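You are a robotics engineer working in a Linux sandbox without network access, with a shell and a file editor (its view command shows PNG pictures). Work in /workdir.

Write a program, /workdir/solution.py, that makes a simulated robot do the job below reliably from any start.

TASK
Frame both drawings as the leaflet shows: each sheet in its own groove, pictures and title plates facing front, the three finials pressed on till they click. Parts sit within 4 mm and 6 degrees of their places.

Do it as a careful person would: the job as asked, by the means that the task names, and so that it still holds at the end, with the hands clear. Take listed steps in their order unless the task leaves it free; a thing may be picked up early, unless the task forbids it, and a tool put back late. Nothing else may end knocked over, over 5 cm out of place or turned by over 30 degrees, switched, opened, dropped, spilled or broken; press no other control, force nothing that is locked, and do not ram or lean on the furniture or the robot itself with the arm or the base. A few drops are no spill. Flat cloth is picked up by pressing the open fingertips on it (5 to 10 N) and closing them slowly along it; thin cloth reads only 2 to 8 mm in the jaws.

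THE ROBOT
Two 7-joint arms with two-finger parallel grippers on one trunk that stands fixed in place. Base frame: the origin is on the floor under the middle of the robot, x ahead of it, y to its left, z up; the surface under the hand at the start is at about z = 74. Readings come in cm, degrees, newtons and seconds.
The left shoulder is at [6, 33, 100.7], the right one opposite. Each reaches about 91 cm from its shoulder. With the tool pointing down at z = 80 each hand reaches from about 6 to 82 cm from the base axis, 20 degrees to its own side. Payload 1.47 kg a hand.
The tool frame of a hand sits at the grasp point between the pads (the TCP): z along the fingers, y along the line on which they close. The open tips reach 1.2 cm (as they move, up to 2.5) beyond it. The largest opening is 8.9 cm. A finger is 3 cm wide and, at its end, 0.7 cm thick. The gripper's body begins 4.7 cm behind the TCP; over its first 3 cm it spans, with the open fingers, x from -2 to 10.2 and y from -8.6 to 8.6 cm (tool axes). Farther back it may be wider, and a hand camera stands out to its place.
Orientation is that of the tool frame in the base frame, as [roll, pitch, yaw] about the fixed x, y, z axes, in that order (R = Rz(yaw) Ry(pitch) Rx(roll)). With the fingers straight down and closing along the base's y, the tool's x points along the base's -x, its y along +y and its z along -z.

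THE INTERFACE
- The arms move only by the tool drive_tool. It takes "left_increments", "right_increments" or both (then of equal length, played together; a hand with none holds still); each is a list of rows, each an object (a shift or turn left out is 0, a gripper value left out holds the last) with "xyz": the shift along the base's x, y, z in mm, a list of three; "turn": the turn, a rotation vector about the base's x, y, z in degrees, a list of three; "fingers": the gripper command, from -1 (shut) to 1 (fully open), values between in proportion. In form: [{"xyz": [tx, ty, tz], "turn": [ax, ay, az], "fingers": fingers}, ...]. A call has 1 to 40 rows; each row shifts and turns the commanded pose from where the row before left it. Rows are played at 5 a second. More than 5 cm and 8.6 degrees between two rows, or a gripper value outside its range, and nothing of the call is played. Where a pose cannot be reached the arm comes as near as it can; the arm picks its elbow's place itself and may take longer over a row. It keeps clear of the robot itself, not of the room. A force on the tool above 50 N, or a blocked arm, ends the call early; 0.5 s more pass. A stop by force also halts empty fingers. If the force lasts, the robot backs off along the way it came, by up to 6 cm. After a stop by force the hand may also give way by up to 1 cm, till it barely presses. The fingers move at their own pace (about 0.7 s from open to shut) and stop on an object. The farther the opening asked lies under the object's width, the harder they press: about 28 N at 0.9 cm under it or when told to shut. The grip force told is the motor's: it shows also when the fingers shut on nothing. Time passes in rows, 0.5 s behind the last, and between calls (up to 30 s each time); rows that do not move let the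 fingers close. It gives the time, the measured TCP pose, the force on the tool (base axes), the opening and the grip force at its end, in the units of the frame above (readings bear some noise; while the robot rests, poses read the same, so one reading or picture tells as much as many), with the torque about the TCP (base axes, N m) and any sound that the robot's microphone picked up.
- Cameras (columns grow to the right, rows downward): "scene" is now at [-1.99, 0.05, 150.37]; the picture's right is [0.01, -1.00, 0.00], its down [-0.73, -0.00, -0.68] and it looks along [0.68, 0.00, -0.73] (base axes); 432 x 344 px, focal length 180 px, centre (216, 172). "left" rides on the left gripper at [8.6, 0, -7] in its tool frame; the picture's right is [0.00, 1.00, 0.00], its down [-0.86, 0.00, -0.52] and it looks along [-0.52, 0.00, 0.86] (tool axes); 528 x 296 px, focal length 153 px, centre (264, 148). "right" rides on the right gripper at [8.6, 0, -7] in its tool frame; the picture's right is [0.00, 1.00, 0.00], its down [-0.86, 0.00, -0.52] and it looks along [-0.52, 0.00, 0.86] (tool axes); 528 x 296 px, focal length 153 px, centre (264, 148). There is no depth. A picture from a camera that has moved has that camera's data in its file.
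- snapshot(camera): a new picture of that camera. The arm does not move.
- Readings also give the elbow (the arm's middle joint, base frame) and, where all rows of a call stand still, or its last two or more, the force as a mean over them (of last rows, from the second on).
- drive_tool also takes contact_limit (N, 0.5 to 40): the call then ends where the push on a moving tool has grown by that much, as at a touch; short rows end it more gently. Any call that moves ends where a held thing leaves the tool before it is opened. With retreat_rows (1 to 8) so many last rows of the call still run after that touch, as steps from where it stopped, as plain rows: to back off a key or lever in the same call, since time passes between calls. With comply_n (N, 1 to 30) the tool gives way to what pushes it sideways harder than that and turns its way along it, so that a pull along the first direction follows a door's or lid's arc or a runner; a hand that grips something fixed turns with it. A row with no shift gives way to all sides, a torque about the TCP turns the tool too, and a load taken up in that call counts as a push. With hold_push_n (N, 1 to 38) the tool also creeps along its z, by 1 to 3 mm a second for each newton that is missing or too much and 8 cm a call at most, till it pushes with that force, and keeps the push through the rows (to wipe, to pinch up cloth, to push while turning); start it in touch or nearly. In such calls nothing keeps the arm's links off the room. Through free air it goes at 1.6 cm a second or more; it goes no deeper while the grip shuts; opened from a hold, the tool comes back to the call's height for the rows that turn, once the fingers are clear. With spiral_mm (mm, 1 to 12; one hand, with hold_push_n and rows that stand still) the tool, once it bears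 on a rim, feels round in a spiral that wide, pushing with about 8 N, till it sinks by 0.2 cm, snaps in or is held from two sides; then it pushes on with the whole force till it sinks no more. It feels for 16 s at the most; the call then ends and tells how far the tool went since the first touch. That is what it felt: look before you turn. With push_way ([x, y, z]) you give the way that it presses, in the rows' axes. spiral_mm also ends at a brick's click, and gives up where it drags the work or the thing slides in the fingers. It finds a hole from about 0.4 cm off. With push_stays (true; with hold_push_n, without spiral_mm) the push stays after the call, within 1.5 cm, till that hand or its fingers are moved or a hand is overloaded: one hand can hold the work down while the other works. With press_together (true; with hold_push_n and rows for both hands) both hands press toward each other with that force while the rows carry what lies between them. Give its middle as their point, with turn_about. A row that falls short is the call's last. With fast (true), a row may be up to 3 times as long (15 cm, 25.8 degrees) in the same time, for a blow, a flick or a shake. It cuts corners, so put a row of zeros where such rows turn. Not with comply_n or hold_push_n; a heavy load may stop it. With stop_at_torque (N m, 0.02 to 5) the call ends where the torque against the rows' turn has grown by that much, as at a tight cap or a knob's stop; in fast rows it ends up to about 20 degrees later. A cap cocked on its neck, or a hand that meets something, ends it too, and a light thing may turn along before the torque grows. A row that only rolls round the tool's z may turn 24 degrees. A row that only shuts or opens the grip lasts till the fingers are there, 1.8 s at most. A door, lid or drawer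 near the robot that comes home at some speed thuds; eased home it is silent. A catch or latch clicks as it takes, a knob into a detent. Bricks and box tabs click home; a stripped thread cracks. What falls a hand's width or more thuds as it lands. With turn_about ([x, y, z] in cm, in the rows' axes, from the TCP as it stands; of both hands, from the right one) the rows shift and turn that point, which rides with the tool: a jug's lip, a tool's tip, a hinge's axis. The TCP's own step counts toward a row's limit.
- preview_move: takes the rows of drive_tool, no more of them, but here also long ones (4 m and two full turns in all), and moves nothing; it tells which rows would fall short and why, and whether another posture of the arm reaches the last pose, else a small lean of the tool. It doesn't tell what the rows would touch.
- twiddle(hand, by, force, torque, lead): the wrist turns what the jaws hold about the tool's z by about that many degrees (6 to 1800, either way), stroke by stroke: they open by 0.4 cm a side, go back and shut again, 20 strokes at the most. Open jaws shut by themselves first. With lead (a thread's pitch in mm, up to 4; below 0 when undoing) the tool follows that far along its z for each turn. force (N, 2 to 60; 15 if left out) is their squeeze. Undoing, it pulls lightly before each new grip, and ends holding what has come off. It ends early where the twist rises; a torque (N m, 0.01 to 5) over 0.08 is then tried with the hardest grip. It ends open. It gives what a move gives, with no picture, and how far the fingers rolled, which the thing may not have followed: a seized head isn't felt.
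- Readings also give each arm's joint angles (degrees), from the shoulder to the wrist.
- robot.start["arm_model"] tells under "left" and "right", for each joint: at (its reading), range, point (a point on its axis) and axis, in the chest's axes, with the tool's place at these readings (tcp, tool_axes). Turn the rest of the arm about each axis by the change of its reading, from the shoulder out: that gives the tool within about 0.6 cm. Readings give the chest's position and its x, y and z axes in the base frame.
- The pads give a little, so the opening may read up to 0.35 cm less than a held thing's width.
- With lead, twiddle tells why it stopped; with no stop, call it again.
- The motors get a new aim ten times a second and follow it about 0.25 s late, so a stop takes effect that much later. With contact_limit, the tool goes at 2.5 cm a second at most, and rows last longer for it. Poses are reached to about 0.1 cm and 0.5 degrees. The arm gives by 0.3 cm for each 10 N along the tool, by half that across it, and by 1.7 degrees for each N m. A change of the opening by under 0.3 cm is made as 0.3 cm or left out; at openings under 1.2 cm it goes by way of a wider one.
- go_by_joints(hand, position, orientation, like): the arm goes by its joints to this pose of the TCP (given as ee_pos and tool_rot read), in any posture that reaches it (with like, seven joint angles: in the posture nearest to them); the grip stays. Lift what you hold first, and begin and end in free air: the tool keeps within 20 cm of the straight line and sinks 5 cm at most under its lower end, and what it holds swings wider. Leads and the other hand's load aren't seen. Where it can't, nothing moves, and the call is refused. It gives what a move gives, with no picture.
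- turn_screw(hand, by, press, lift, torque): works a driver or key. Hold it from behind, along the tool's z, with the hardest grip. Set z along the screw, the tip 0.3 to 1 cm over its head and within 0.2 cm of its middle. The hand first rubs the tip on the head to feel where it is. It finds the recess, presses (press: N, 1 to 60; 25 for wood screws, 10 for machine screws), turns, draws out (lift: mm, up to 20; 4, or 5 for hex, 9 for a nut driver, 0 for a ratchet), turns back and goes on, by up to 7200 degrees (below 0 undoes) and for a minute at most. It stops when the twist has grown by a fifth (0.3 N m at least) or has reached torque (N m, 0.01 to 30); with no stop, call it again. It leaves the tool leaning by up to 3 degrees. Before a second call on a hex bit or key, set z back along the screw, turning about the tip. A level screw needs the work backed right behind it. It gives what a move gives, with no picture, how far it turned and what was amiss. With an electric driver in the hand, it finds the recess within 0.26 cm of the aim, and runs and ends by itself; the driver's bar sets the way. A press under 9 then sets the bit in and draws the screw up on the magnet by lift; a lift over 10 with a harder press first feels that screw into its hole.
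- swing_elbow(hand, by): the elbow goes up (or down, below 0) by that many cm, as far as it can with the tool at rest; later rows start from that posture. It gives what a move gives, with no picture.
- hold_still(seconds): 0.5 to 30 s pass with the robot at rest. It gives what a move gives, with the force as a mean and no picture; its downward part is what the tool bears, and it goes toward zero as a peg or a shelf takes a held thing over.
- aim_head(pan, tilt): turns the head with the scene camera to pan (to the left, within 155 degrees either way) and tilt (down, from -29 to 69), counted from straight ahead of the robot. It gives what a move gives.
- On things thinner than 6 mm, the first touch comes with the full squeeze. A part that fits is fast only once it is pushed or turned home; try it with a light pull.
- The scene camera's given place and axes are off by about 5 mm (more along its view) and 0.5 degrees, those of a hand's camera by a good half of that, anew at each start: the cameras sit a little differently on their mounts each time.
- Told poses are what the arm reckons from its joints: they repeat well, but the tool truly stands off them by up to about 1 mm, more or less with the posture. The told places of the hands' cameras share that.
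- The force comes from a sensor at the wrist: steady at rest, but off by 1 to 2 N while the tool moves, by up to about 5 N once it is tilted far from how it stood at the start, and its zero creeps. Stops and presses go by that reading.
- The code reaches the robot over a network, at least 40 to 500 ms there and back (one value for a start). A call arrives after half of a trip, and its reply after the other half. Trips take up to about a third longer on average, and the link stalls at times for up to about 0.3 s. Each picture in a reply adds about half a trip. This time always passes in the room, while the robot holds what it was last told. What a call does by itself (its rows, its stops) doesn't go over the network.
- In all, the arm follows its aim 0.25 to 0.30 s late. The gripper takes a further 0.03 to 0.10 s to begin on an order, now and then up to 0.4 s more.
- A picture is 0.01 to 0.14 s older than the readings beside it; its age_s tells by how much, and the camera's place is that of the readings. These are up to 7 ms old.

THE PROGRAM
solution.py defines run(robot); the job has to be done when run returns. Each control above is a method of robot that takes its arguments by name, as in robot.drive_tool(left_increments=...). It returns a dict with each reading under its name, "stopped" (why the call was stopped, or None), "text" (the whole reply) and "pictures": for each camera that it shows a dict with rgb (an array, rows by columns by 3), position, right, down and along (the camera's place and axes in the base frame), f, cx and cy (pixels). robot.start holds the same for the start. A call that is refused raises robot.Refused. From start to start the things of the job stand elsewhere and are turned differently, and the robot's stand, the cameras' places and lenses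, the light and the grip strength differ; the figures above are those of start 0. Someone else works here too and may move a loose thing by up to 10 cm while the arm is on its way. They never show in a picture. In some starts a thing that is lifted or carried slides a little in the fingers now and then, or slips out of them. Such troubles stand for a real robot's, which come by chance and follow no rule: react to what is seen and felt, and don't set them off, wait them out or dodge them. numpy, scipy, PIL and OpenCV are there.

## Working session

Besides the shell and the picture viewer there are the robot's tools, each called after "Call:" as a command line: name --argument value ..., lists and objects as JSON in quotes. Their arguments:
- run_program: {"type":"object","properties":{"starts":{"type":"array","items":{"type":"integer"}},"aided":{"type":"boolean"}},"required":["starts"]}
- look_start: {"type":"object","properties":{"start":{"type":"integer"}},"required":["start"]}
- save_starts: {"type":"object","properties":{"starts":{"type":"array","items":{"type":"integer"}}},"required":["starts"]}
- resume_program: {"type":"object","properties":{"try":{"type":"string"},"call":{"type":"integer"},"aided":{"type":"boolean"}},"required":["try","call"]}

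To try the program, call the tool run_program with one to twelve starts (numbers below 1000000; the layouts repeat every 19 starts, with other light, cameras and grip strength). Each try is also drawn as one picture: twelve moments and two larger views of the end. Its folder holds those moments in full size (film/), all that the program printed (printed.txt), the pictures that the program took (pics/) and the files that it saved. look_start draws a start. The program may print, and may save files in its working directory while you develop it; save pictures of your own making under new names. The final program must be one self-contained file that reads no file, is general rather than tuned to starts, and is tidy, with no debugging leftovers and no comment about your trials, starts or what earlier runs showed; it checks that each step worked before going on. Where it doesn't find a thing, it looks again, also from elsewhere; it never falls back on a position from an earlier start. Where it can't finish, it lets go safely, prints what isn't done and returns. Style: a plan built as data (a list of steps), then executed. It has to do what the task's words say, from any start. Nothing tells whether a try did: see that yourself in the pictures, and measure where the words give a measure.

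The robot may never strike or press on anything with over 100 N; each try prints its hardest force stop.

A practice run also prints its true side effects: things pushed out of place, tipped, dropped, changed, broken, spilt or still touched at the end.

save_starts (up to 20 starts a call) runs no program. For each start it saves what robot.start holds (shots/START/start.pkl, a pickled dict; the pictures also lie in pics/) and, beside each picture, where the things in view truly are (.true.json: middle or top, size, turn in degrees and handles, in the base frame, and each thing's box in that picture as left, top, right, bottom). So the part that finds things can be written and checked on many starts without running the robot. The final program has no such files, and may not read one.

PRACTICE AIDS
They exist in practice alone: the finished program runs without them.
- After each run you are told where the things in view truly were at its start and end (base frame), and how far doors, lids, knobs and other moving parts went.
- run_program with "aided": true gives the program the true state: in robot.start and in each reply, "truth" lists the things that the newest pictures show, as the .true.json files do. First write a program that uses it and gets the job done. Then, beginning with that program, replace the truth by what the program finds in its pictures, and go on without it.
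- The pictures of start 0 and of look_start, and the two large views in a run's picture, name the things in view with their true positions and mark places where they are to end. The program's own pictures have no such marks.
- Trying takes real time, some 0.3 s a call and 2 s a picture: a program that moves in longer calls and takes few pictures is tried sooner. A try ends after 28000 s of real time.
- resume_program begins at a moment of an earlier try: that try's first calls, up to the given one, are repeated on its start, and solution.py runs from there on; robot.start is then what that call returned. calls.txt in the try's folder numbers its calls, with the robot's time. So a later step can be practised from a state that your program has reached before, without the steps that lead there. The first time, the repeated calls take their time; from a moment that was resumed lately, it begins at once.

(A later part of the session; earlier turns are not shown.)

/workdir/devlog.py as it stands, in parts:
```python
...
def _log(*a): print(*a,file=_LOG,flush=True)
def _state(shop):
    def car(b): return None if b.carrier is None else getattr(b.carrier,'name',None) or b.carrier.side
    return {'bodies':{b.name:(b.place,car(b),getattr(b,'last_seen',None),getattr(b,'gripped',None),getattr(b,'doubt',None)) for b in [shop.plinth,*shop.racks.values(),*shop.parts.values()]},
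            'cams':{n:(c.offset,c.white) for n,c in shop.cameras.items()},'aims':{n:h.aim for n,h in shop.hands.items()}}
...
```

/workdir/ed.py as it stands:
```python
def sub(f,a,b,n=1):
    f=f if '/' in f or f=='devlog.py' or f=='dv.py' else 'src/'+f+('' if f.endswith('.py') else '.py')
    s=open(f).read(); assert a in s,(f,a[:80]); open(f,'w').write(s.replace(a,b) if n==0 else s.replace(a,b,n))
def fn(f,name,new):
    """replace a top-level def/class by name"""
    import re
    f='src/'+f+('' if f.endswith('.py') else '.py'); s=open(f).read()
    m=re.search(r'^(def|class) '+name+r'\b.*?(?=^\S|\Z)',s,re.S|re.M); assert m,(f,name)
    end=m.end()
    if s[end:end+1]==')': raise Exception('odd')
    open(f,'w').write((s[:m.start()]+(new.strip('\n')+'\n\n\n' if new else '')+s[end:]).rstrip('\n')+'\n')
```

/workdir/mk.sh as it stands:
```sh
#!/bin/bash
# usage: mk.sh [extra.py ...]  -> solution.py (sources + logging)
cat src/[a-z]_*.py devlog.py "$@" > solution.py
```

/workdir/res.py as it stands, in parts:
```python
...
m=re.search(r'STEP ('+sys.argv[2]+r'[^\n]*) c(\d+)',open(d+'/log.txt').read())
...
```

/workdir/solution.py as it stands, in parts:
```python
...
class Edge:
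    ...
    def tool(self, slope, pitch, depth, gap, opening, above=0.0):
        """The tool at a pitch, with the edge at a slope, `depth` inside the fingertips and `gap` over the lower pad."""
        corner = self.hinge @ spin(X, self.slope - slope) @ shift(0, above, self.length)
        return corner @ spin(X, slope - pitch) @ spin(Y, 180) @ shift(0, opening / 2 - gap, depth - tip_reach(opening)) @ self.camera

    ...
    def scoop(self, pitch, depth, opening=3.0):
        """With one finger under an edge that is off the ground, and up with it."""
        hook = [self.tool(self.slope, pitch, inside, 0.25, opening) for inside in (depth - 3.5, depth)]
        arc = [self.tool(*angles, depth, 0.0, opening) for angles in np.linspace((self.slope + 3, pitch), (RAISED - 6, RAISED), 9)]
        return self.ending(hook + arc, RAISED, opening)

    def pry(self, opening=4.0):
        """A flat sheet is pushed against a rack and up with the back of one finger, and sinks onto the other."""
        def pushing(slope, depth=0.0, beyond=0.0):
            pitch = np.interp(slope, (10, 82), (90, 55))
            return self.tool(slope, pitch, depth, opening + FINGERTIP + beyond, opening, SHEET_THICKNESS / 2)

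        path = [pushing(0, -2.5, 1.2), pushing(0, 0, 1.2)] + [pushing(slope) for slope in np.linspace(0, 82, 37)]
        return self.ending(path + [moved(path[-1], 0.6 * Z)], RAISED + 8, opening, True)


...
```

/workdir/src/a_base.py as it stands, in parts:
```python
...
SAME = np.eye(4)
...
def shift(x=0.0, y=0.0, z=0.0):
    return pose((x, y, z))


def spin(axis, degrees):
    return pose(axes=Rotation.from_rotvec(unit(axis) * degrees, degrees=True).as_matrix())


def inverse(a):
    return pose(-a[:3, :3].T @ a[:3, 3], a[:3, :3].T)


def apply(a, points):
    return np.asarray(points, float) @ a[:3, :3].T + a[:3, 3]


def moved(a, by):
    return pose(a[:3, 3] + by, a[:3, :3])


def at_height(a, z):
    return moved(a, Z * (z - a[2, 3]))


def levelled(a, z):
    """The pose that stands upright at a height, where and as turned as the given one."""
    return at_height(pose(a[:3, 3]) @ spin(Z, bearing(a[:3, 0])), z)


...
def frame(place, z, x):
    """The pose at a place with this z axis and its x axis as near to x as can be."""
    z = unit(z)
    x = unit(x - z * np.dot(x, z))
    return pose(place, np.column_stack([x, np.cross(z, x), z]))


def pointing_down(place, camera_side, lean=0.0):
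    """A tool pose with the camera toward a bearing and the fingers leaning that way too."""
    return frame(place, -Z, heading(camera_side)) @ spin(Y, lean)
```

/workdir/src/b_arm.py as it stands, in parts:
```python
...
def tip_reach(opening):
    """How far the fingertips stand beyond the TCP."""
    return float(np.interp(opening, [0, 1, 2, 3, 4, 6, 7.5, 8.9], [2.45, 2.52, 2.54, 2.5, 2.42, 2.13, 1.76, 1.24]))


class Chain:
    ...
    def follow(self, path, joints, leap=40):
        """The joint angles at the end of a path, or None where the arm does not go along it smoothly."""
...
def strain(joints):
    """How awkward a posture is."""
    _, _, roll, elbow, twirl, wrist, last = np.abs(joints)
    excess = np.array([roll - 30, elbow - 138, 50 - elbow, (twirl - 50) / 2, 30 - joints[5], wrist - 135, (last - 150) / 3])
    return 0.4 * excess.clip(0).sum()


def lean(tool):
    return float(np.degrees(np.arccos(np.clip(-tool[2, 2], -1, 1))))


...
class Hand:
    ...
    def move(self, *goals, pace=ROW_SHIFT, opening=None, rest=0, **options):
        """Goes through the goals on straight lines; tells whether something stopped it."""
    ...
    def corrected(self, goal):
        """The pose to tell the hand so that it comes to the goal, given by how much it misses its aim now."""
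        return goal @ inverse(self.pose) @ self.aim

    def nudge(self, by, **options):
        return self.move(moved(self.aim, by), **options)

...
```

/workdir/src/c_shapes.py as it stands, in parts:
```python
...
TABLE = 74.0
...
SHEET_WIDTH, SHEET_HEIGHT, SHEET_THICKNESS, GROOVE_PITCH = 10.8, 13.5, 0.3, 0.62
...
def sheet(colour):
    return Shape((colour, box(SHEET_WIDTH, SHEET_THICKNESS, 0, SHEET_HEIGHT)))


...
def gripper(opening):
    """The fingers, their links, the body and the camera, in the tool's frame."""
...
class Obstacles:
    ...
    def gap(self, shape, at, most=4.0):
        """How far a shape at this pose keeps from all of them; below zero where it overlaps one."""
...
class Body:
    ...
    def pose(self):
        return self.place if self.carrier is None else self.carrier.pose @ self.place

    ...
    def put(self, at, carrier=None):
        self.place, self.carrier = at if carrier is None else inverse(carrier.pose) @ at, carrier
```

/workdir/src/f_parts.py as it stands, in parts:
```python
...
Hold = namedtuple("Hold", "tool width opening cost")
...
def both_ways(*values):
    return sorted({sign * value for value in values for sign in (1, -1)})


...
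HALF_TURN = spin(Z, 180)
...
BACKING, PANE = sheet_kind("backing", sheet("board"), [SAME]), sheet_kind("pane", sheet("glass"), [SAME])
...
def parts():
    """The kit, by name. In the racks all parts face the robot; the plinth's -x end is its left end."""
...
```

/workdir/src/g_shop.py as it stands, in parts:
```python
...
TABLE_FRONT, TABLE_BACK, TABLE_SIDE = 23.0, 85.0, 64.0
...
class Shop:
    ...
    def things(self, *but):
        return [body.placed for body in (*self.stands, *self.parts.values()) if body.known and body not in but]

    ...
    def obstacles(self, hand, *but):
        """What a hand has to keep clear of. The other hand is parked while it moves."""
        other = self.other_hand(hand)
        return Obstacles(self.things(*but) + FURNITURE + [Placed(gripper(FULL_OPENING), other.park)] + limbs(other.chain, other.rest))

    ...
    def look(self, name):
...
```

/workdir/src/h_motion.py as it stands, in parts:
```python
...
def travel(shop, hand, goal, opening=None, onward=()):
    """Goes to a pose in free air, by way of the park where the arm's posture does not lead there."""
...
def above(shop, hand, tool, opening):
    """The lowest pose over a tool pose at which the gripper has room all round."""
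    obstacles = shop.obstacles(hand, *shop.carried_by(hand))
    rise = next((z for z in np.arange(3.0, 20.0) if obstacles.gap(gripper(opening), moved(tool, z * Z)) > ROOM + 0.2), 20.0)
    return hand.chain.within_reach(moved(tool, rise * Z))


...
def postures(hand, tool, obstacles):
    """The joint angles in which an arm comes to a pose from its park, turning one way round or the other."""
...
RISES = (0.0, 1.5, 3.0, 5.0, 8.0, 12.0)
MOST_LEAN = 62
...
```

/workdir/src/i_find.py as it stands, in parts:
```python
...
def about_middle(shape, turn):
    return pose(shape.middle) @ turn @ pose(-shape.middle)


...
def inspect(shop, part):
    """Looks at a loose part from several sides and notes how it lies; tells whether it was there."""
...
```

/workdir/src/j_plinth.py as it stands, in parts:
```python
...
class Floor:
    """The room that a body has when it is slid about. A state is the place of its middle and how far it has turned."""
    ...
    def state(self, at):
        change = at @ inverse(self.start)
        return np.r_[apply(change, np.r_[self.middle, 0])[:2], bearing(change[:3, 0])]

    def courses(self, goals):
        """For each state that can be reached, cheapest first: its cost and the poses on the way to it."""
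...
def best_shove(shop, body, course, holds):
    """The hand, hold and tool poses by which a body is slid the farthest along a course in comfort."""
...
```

View /workdir/tmp/m.png

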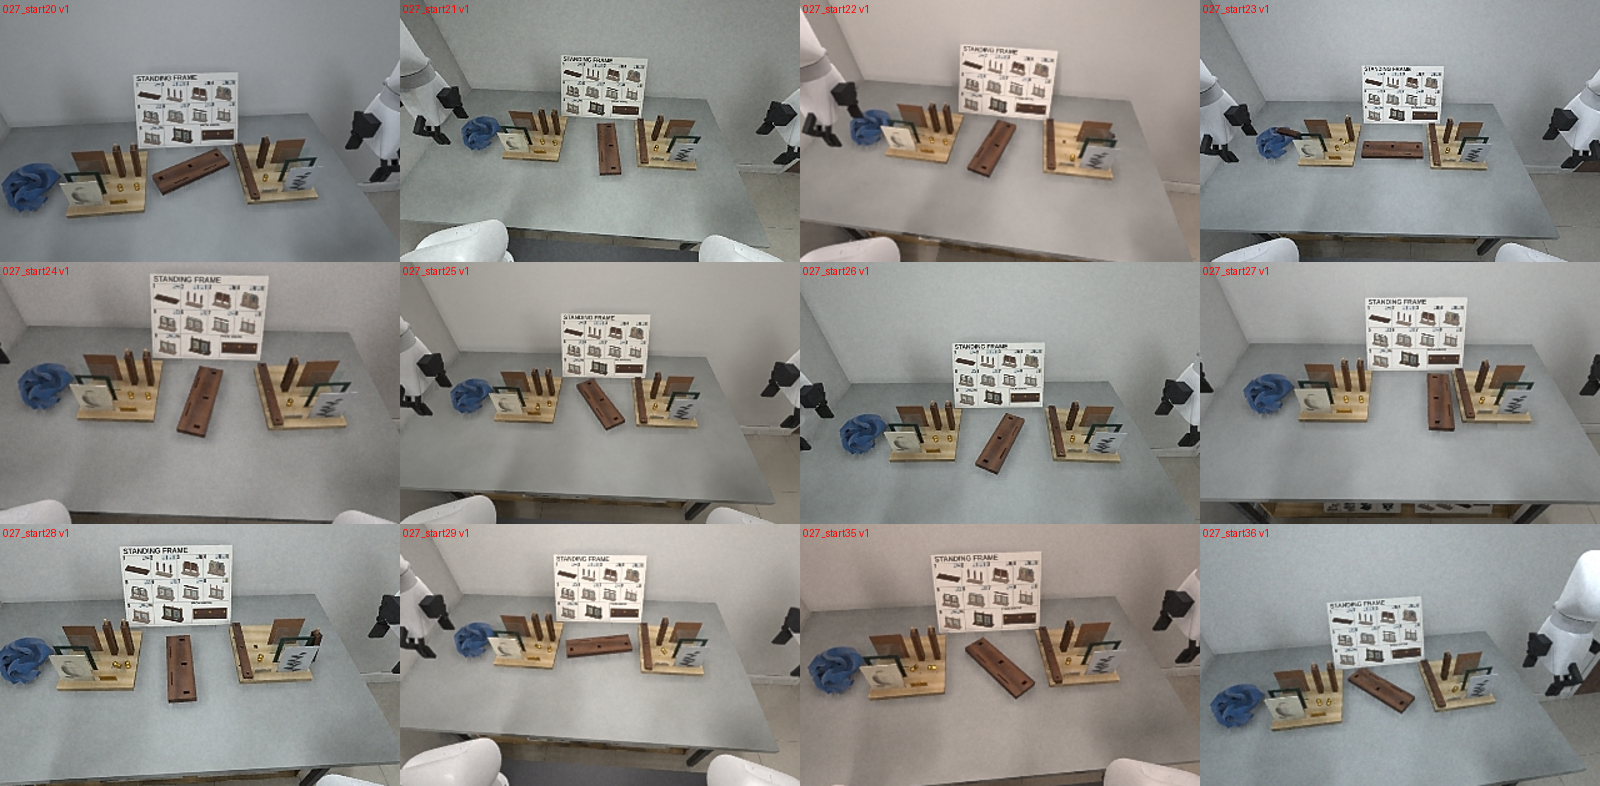

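```bash
cd /workdir && cp src/l_sheets.py old/l_sheets_lay.py && cat > src/l_sheets.py <<'E'


# ---------------------------------------------------------------------------- picking up a sheet that has fallen

FINGERTIP, BITE, RAISED, SPREAD = 0.7, 1.5, 62.0, 8.6
UPEND = about_middle(BACKING.shape, spin(Y, 180))

# at: the sheet's pose; path: tool poses from free air to the grip; raised: the sheet's pose by then
Lift = namedtuple("Lift", "at path opening raised pried")


class Edge:
    """The top edge of a lying sheet. It is raised about the hinge: a frame on the lower face at the
    sheet's foot, with z toward the top and y out of the upper face."""

    def __init__(self, at, aside, camera):
        self.at, self.camera = at, camera
        self.hinge = at @ (SAME if at[2, 1] > 0 else HALF_TURN) @ shift(aside, -SHEET_THICKNESS / 2)
        self.slope = np.degrees(np.arctan2(self.hinge[2, 2], self.hinge[2, 1]))

    def tool(self, slope, pitch, depth, gap, opening, above=0.0):
        """The tool at a pitch, with the edge at a slope, `depth` inside the fingertips and `gap` over the lower pad."""
        corner = self.hinge @ spin(X, self.slope - slope) @ shift(0, above, SHEET_HEIGHT)
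        return corner @ spin(X, slope - pitch) @ spin(Y, 180) @ shift(0, opening / 2 - gap, depth - tip_reach(opening)) @ self.camera

    def ending(self, path, slope, opening, pried=False):
        grip = self.tool(slope, slope, BITE, (opening - SHEET_THICKNESS) / 2, opening)
        return Lift(self.at, path + [grip], opening, self.hinge @ spin(X, self.slope - slope) @ inverse(self.hinge) @ self.at, pried)

    def scoop(self, pitch, depth, opening=3.0):
        """With one finger under an edge that is off the ground, and up with it."""
        hook = [self.tool(self.slope, pitch, inside, 0.25, opening) for inside in (depth - 3.5, depth)]
        arc = [self.tool(*angles, depth, 0.0, opening) for angles in np.linspace((self.slope + 3, pitch), (RAISED - 6, RAISED), 9)]
        return self.ending(hook + arc, RAISED, opening)

    def pry(self, opening=4.0):
        """A flat sheet is pushed against a rack and up with the back of one finger, and sinks onto the other."""
        def pushing(slope, depth=0.0, beyond=0.0):
            pitch = np.interp(slope, (10, 82), (90, 55))
            return self.tool(slope, pitch, depth, opening + FINGERTIP + beyond, opening, SHEET_THICKNESS / 2)

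        path = [pushing(0, -2.5, 1.2), pushing(0, 0, 1.2)] + [pushing(slope) for slope in np.linspace(0, 82, 37)]
        return self.ending(path + [moved(path[-1], 0.6 * Z)], RAISED + 8, opening, True)


def effort_along(hand, lift, obstacles):
    """What speaks against a lift; infinite where the gripper has no room or the arm fails."""
    marks = lift.path[:2] + lift.path[2:-1:max(1, len(lift.path) // 8)] + lift.path[-1:]
    gaps = []
    for tool in marks + [moved(marks[0], z * Z) for z in RISES[1:]]:
        gaps.append(obstacles.gap(gripper(lift.opening), tool))
        if gaps[-1] < 0.1 or lean(tool) > MOST_LEAN:
            return np.inf
    ends = [(joints, hand.chain.follow(marks, joints)) for joints in postures(hand, marks[0], obstacles)]
    return min((max(strain(first), strain(last)) for first, last in ends if last is not None), default=np.inf) + 3 / np.mean(gaps)


def pressing_holds(part):
    """Ways to press on the side borders of a lying sheet with both fingertips."""
    rise = (SHEET_THICKNESS / 2 + tip_reach(SPREAD)) * Z
    return [Hold(inverse(part.pose) @ frame(apply(part.pose, (SHEET_HEIGHT / 2 + off) * Z) + rise, -Z, sign * part.pose[:3, 2]),
                 SPREAD, SPREAD, 3 * abs(off)) for off in both_ways(0, 3) for sign in (1, -1)]


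def drag(shop, part, course):
    """Slides a lying sheet along a course under the open fingertips."""
    hand, hold, course = best_shove(shop, part, course, pressing_holds(part))
    tools = [at @ hold.tool for at in course]
    travel(shop, hand, above(shop, hand, tools[0], SPREAD), SPREAD, tools[::4])
    hand.move(hand.corrected(moved(tools[0], -1.0 * Z)), pace=0.3, contact_limit=2)
    hand.move(rest=4, hold_push_n=6)
    hand.move(*[at_height(tool, hand.aim[2, 3]) for tool in tools[1:]], pace=0.8, hold_push_n=6)
    hand.aim = hand.pose
    part.put(course[-1])
    hand.move(above(shop, hand, hand.aim, SPREAD))


def rack_sides(shop, part):
    """Poses of a sheet that lies flat on the table with its foot just off a side of a rack."""
    for rack, quarter, along in itertools.product(shop.racks.values(), range(4), both_ways(0, 4, 8)):
        side = levelled(rack.pose, TABLE + SHEET_THICKNESS / 2) @ spin(Z, 90 * quarter)
        yield side @ frame((rack.shape.high[quarter % 2] + 0.6, along, 0), X, np.sign(part.pose[2, 1]) * Y)
E
cat > tmp/x2.py <<'E'
def _tr(shop,key='backing'):
    v=shop.look('scene'); _log('TRUTH',[(t['centre'],t['yaw'],t['tilt'],t['foot_top_z']) for t in v.truth if key in t['name']])
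def _exp(shop,name):
    part=shop.parts[name]; rack=shop.racks['left']; hand=shop.hands['left']
    _log('POSE',part.pose)
    floor=Floor(part,shop.things(part),TABLE_FRONT+1); obs=shop.obstacles(hand,part)
    S=list(rack_sides(shop,part))
    E=[min(effort_along(hand,Edge(at,0,c).pry(),obs) for c in (SAME,HALF_TURN)) for at in S]; _log('E',np.array(E))
    at=S[12]; _log('GOAL',at)
    _,course=next(floor.courses([floor.state(at)]))
    drag(shop,part,course); _tr(shop); _log('BELIEF',part.middle)
    _log('INSPECT',inspect(shop,part),part.middle); _pk.dump(_state(shop),open(f'state_c{_N[1]}.pkl','wb')); _log('STEP fit the left backing',f'c{_N[1]}')
    raise SystemExit
_mp=make_plan
def make_plan(): return [s._replace(action=_exp) if s.words=='fit the left backing' else s for s in _mp()]
E
sed -i "s/m=re.search(r'STEP ('+sys.argv\[2\]+r'\[^\\\\n\]\*) c(\\\\d+)',open(d+'\/log.txt').read())/m=list(re.finditer(r'STEP ('+sys.argv[2]+r'[^\\\\n]*) c(\\\\d+)',open(d+'\/log.txt').read()))[int((sys.argv[3:] or [-1])[0])]/" res.py; cat res.py; python3 res.py 028_start26 "fit the left backing"; ./mk.sh tmp/extra.py tmp/x2.py; tail -5 runs/028_start26/calls.txt | cut -c1-150
```

```text
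# usage: res.py RUN "step words" -> writes tmp/extra.py, prints the call number
import sys,glob,re,pickle
d=glob.glob(f'/workdir/runs/{sys.argv[1]}')[0]
m=list(re.finditer(r'STEP ('+sys.argv[2]+r'[^\n]*) c(\d+)',open(d+'/log.txt').read()))[int((sys.argv[3:] or [-1])[0])]
open('/workdir/tmp/extra.py','w').write(f'_FROM[:]=[{m[1]!r},{open(f"{d}/state_c{m[2]}.pkl","rb").read()!r}]; _N[1]={m[2]}\n')
print(d.split('/')[-1],m[1],'call',m[2])
028_start26 fit the left backing call 112
108 198.6 s snapshot
109 201.6 s drive_tool
110 201.7 s snapshot
111 205.9 s drive_tool
112 206.1 s snapshot
```

Call:
resume_program --try "028_start26" --call 112 --aided true

```text
start 26: the program ran to its end; ended at 206 s after 0 calls; force stops 0; side effects: none; picture: runs/029_start26/film.png
truly, at the start (base frame, cm): frame plinth middle [57.2, -3.0, 75.2], turned -26.0 degrees; end post middle [64.0, 24.0, 82.9], turned -90.0 degrees; middle post middle [64.0, 18.2, 82.9], turned -90.0 degrees; end post middle [63.3, -31.7, 82.9], turned 87.0 degrees; glazing pane middle [60.5, 34.0, 81.1], turned -90.0 degrees; window mount middle [55.8, 34.0, 81.2], turned -90.0 degrees; pot study middle [51.5, 34.0, 81.1], turned -90.0 degrees; backing board middle [65.0, 34.0, 81.1], turned -90.0 degrees; gold title plate middle [51.5, 24.0, 76.4], turned -90.0 degrees; glazing pane middle [59.2, -41.5, 81.1], turned -93.0 degrees; window mount middle [54.6, -41.2, 81.2], turned -93.0 degrees; leaf study middle [50.3, -41.0, 81.1], turned -93.0 degrees; backing board middle [63.7, -41.7, 81.1], turned -93.0 degrees; silver title plate middle [50.8, -31.0, 76.4], turned -93.0 degrees; top rail middle [61.6, -25.7, 77.2], turned -3.0 degrees; finial middle [57.0, 24.0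, 77.3], turned -90.0 degrees
truly, at the end (base frame, cm): frame plinth middle [51.3, -3.8, 75.2], turned -89.0 degrees; end post middle [52.5, 8.4, 83.5], turned -89.0 degrees; middle post middle [52.7, -3.8, 83.5], turned -89.0 degrees; end post middle [53.0, -16.0, 83.5], turned 91.0 degrees; glazing pane middle [60.5, 34.0, 81.1], turned -90.0 degrees; window mount middle [55.8, 34.0, 81.2], turned -90.0 degrees; pot study middle [51.5, 34.0, 81.1], turned -90.0 degrees; backing board middle [37.9, 22.1, 74.1], turned -180.0 degrees; gold title plate middle [51.5, 24.0, 76.4], turned -90.0 degrees; glazing pane middle [59.2, -41.5, 81.1], turned -93.0 degrees; window mount middle [54.6, -41.2, 81.2], turned -93.0 degrees; leaf study middle [50.3, -41.0, 81.1], turned -93.0 degrees; backing board middle [63.7, -41.7, 81.1], turned -93.0 degrees; silver title plate middle [50.8, -31.0, 76.4], turned -93.0 degrees; top rail middle [61.6, -25.7, 77.2], turned -3.0 degrees; finial middle [57.0, 24.0, 77.3], turned -90.0 degrees
Traceback (most recent call last):
  File "solution.py", line 2148, in run
    try: _run(robot)
         ~~~~^^^^^^^
  File "solution.py", line 2067, in run
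    if step in waiting and attempt(shop, step):
                           ~~~~~~~^^^^^^^^^^^^
  File "solution.py", line 2138, in attempt
    ok=_attempt(shop,step); _log('DONE' if ok else 'FAILED',step.words)
  File "solution.py", line 2050, in attempt
    step.action(shop, *step.arguments)
    ~~~~~~~~~~~^^^^^^^^^^^^^^^^^^^^^^^
  File "solution.py", line 2162, in _exp
    _,course=next(floor.courses([floor.state(at)]))
             ~~~~^^^^^^^^^^^^^^^^^^^^^^^^^^^^^^^^^^
StopIteration

calls 112 views 0 cpu 2
```

```bash
cd /workdir && cat runs/029_start26/log.txt | cut -c1-250
```

```text
STEP fit the left backing c112
POSE [[-1.    0.    0.01 37.94]
 [-0.01 -0.   -1.   28.87]
 [-0.   -1.    0.   74.16]
 [ 0.    0.    0.    1.  ]]
E [  inf   inf   inf   inf   inf  0.9   0.9   0.91  0.91  0.91   inf   inf   inf   inf 13.46   inf   inf  1.06   inf   inf   inf   inf   inf   inf   inf   inf   inf  4.53   inf   inf  2.51  3.36   inf
   inf   inf   inf   inf   inf   inf   inf]
GOAL [[-0.    0.   -1.   47.56]
 [ 1.    0.   -0.   27.99]
 [ 0.   -1.    0.   74.15]
 [ 0.    0.    0.    1.  ]]
Traceback (most recent call last):
  File "solution.py", line 2148, in run
    try: _run(robot)
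         ~~~~^^^^^^^
  File "solution.py", line 2067, in run
    if step in waiting and attempt(shop, step):
                           ~~~~~~~^^^^^^^^^^^^
  File "solution.py", line 2138, in attempt
    ok=_attempt(shop,step); _log('DONE' if ok else 'FAILED',step.words)
  File "solution.py", line 2050, in attempt
    step.action(shop, *step.arguments)
    ~~~~~~~~~~~^^^^^^^^^^^^^^^^^^^^^^^
  File "solution.py", line 2162, in _exp
    _,course=next(floor.courses([floor.state(at)]))
             ~~~~^^^^^^^^^^^^^^^^^^^^^^^^^^^^^^^^^^
StopIteration
```

```bash
cd /workdir && ./py - <<'E'
from ed import *
sub('src/l_sheets.py','rack.shape.high[quarter % 2] + 0.6','rack.shape.high[quarter % 2]')
sub('src/l_sheets.py','with its foot just off a side of a rack','with its foot against a side of a rack')
E
cat > tmp/x2.py <<'E'
def _tr(shop,key='backing'):
    v=shop.look('scene'); _log('TRUTH',[(t['centre'],t['yaw'],t['tilt'],t['foot_top_z']) for t in v.truth if key in t['name']])
def _exp(shop,name):
    part=shop.parts[name]; rack=shop.racks['left']
    floor=Floor(part,shop.things(part),TABLE_FRONT+1)
    S=list(rack_sides(shop,part))
    for hand in shop.hands.values():
        obs=shop.obstacles(hand,part)
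        E=[min(effort_along(hand,Edge(at,0,c).pry(),obs) for c in (SAME,HALF_TURN)) for at in S]; _log('E',hand.side,np.array(E).reshape(-1,5))
    at=S[13]; _log('GOAL',at)
    _,course=next(floor.courses([floor.state(at@shift(z=2.5))]))
    drag(shop,part,course); _tr(shop); _log('BELIEF',part.middle)
    _log('INSPECT',inspect(shop,part),part.middle); _pk.dump(_state(shop),open(f'state_c{_N[1]}.pkl','wb')); _log('STEP fit the left backing',f'c{_N[1]}')
    raise SystemExit
_mp=make_plan
def make_plan(): return [s._replace(action=_exp) if s.words=='fit the left backing' else s for s in _mp()]
E
./mk.sh tmp/extra.py tmp/x2.py
```

```text
(no output)
```

Call:
resume_program --try "028_start26" --call 112 --aided true

```text
start 26: the program ran to its end; ended at 254 s after 14 calls; force stops 0; side effects: none; picture: runs/030_start26/film.png
truly, at the start (base frame, cm): frame plinth middle [57.2, -3.0, 75.2], turned -26.0 degrees; end post middle [64.0, 24.0, 82.9], turned -90.0 degrees; middle post middle [64.0, 18.2, 82.9], turned -90.0 degrees; end post middle [63.3, -31.7, 82.9], turned 87.0 degrees; glazing pane middle [60.5, 34.0, 81.1], turned -90.0 degrees; window mount middle [55.8, 34.0, 81.2], turned -90.0 degrees; pot study middle [51.5, 34.0, 81.1], turned -90.0 degrees; backing board middle [65.0, 34.0, 81.1], turned -90.0 degrees; gold title plate middle [51.5, 24.0, 76.4], turned -90.0 degrees; glazing pane middle [59.2, -41.5, 81.1], turned -93.0 degrees; window mount middle [54.6, -41.2, 81.2], turned -93.0 degrees; leaf study middle [50.3, -41.0, 81.1], turned -93.0 degrees; backing board middle [63.7, -41.7, 81.1], turned -93.0 degrees; silver title plate middle [50.8, -31.0, 76.4], turned -93.0 degrees; top rail middle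 [61.6, -25.7, 77.2], turned -3.0 degrees; finial middle [57.0, 24.0, 77.3], turned -90.0 degrees
truly, at the end (base frame, cm): frame plinth middle [51.3, -3.8, 75.2], turned -89.0 degrees; end post middle [52.5, 8.4, 83.5], turned -89.0 degrees; middle post middle [52.7, -3.8, 83.5], turned -89.0 degrees; end post middle [53.0, -16.0, 83.5], turned 91.0 degrees; glazing pane middle [60.5, 34.0, 81.1], turned -90.0 degrees; window mount middle [55.8, 34.0, 81.2], turned -90.0 degrees; pot study middle [51.5, 34.0, 81.1], turned -90.0 degrees; backing board middle [36.6, 23.2, 74.1], turned 162.0 degrees; gold title plate middle [51.5, 24.0, 76.4], turned -90.0 degrees; glazing pane middle [59.2, -41.5, 81.1], turned -93.0 degrees; window mount middle [54.6, -41.2, 81.2], turned -93.0 degrees; leaf study middle [50.3, -41.0, 81.1], turned -93.0 degrees; backing board middle [63.7, -41.7, 81.1], turned -93.0 degrees; silver title plate middle [50.8, -31.0, 76.4], turned -93.0 degrees; top rail middle [61.6, -25.7, 77.2], turned -3.0 degrees; finial middle [57.0, 24.0, 77.3], turned -90.0 degrees
calls 126 views 3 cpu 6
```

```bash
cd /workdir && cat runs/030_start26/log.txt | cut -c1-200
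```

```text
STEP fit the left backing c112
E left [[  inf   inf   inf   inf   inf]
 [ 0.9   0.9   0.94  0.94  0.94]
 [  inf   inf   inf   inf 13.13]
 [  inf   inf  1.06  0.89   inf]
 [  inf   inf   inf   inf   inf]
 [  inf   inf  5.9    inf   inf]
 [ 2.44  3.29   inf   inf   inf]
 [  inf   inf   inf   inf   inf]]
E right [[  inf   inf   inf   inf   inf]
 [  inf   inf   inf   inf   inf]
 [  inf  5.93  2.99  2.11  1.06]
 [  inf   inf  1.31  1.     inf]
 [  inf   inf   inf   inf   inf]
 [  inf  0.89  0.95   inf   inf]
 [  inf   inf   inf   inf 23.61]
 [ 0.94  0.94  0.94  0.94  0.91]]
GOAL [[-0.    0.   -1.   48.18]
 [ 1.    0.   -0.   23.99]
 [ 0.   -1.    0.   74.15]
 [ 0.    0.    0.    1.  ]]
 best_shove right cost 0 n 10/10 to [45.71 24.06 74.16] 90 [0.2s]
   c113 t214.3 drive l n25 [34.39, 39.72, 107.83] F [-0.2, -0.2, 0.3] op 8.84  
   c114 t220.0 go_by l n0 [34.01, 42.0, 109.99] F [-0.5, -0.2, 0.2] op 8.84  
   c115 t226.5 drive r n27 [38.01, 22.18, 78.48] F [-0.2, -0.6, 0.2] op 8.64  
   c116 t229.5 drive r n13 [37.97, 22.03, 75.73] F [-0.1, -0.4, 1.1] op 8.64 stopped in row 12 (right hand): the force on  
   c117 t231.5 drive r n4 [38.03, 22.13, 75.68] F [-0.2, -0.7, 5.6] op 8.64  
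   c118 t238.2 drive r n30 [38.87, 24.04, 75.65] F [-1.8, -1.5, 6.0] op 8.64  
   c119 t239.2 drive r n1 [38.97, 23.89, 78.17] F [0.1, -0.2, 0.8] op 8.56  
   c120 view 1 scene
TRUTH [([36.6, 23.2, 74.1], 162.0, 90, [74.0, 74.3]), ([63.7, -41.7, 81.1], -93.0, 0, [74.4, 87.9])]
BELIEF [38.96 24.04 74.16]
   c121 t244.4 drive r n21 [33.93, -42.2, 109.56] F [-0.1, -0.5, 0.2] op 8.56  
   c122 t246.0 go_by r n0 [34.0, -42.01, 109.96] F [-0.2, -0.7, 0.3] op 8.56  
   c123 t249.7 drive l n15 [44.54, 23.98, 84.76] F [-0.3, -0.5, 0.3] op 8.84  
   c124 view 2 left
   c125 t253.7 drive l n15 [38.92, 18.32, 84.77] F [-0.3, -0.4, 0.1] op 8.84  
   c126 view 3 left
 best_way_round left backing 0.33 [38.5  23.62 74.16] up [ 0. -1. -0.] [0.1s]
 best_way_round left backing 0.90 [36.66 23.24 74.17] up [ 0.  1. -0.] [0.1s]
 hunt left backing 0.90 [36.67 23.24 74.18] up [ 0.  1. -0.] [1.6s]
 inspect left backing True err [0.07 0.04 0.08] yaw -179.8 tilt 90 [2.1s]
INSPECT True [36.67 23.24 74.18]
STEP fit the left backing c126
```

```bash
cd /workdir && python3 res.py 030_start26 "fit the left backing" && cat > tmp/x2.py <<'E'
def _tr(shop,key='backing'):
    v=shop.look('scene'); t=[t for t in v.truth if key in t['name']][0]; _log('TRUTH',t['centre'],t['yaw'],t['tilt']); return np.array(t['centre']),t['yaw']
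def _exp(shop,name):
    part=shop.parts[name]; hand=shop.hands['right']; m=part.middle
    travel(shop,hand,pointing_down(m+8*Z,90),4.0)
    for op,F,way,ln in ((6,6,(0,-4,0),0),(6,6,(-4,0,0),0),(0,6,(0,4,0),0),(6,2,(0,-4,0),0),(6,15,(0,4,0),0),(6,6,(0,-4,0),20),(6,6,(0,4,0),20)):
        _log('EXP',op,F,way,ln)
        t=pointing_down((0,0,0),90,ln); low=apply(t,gripper(op).corners); low=low[low[:,2]<low[:,2].min()+0.05].mean(axis=0)
        t=moved(t,np.r_[m[:2],74.3]-low)
        hand.move(hand.corrected(moved(t,0.6*Z)),opening=op,rest=3)
        hand.nudge(-1.2*Z,pace=0.2,contact_limit=1.5)
        hand.nudge(np.array(way,float),pace=0.4,hold_push_n=F,push_way=[0,0,-1]); hand.aim=hand.pose
        hand.nudge(2*Z); m,_=_tr(shop)
    raise SystemExit
_mp=make_plan
def make_plan(): return [s._replace(action=_exp) if s.words=='fit the left backing' else s for s in _mp()]
E
./mk.sh tmp/extra.py tmp/x2.py
```

```text
030_start26 fit the left backing call 126
```

Call:
resume_program --try "030_start26" --call 126 --aided true

```text
start 26: the program ran to its end; ended at 658 s after 223 calls; force stops 0; side effects: none; picture: runs/031_start26/film.png
truly, at the start (base frame, cm): frame plinth middle [57.2, -3.0, 75.2], turned -26.0 degrees; end post middle [64.0, 24.0, 82.9], turned -90.0 degrees; middle post middle [64.0, 18.2, 82.9], turned -90.0 degrees; end post middle [63.3, -31.7, 82.9], turned 87.0 degrees; glazing pane middle [60.5, 34.0, 81.1], turned -90.0 degrees; window mount middle [55.8, 34.0, 81.2], turned -90.0 degrees; pot study middle [51.5, 34.0, 81.1], turned -90.0 degrees; backing board middle [65.0, 34.0, 81.1], turned -90.0 degrees; gold title plate middle [51.5, 24.0, 76.4], turned -90.0 degrees; glazing pane middle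 [59.2, -41.5, 81.1], turned -93.0 degrees; window mount middle [54.6, -41.2, 81.2], turned -93.0 degrees; leaf study middle [50.3, -41.0, 81.1], turned -93.0 degrees; backing board middle [63.7, -41.7, 81.1], turned -93.0 degrees; silver title plate middle [50.8, -31.0, 76.4], turned -93.0 degrees; top rail middle [61.6, -25.7, 77.2], turned -3.0 degrees; finial middle [57.0, 24.0, 77.3], turned -90.0 degrees
truly, at the end (base frame, cm): frame plinth middle [51.3, -3.8, 75.2], turned -89.0 degrees; end post middle [52.5, 8.4, 83.5], turned -89.0 degrees; middle post middle [52.7, -3.8, 83.5], turned -88.0 degrees; end post middle [53.0, -16.0, 83.5], turned 90.0 degrees; glazing pane middle [60.5, 34.0, 81.1], turned -90.0 degrees; window mount middle [55.8, 34.0, 81.2], turned -90.0 degrees; pot study middle [51.5, 34.0, 81.1], turned -90.0 degrees; backing board middle [20.6, 39.7, 74.1], turned -180.0 degrees; gold title plate middle [51.5, 24.0, 76.4], turned -90.0 degrees; glazing pane middle [59.2, -41.5, 81.1], turned -93.0 degrees; window mount middle [54.6, -41.2, 81.2], turned -93.0 degrees; leaf study middle [50.3, -41.0, 81.1], turned -93.0 degrees; backing board middle [53.8, -9.8, 83.2], turned -89.0 degrees; silver title plate middle [50.8, -31.0, 76.4], turned -93.0 degrees; top rail middle [61.6, -25.7, 77.2], turned -3.0 degrees; finial middle [57.0, 24.0, 77.3], turned -90.0 degrees
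fit the left backing: the right hand lost what it held
fit the left backing: the right hand lost what it held
fit the left backing: the right hand lost what it held
fit the left backing: the right hand lost what it held
fit the left backing: the right hand lost what it held
fit the left backing: the right hand lost what it held
calls 349 views 43 cpu 14
```

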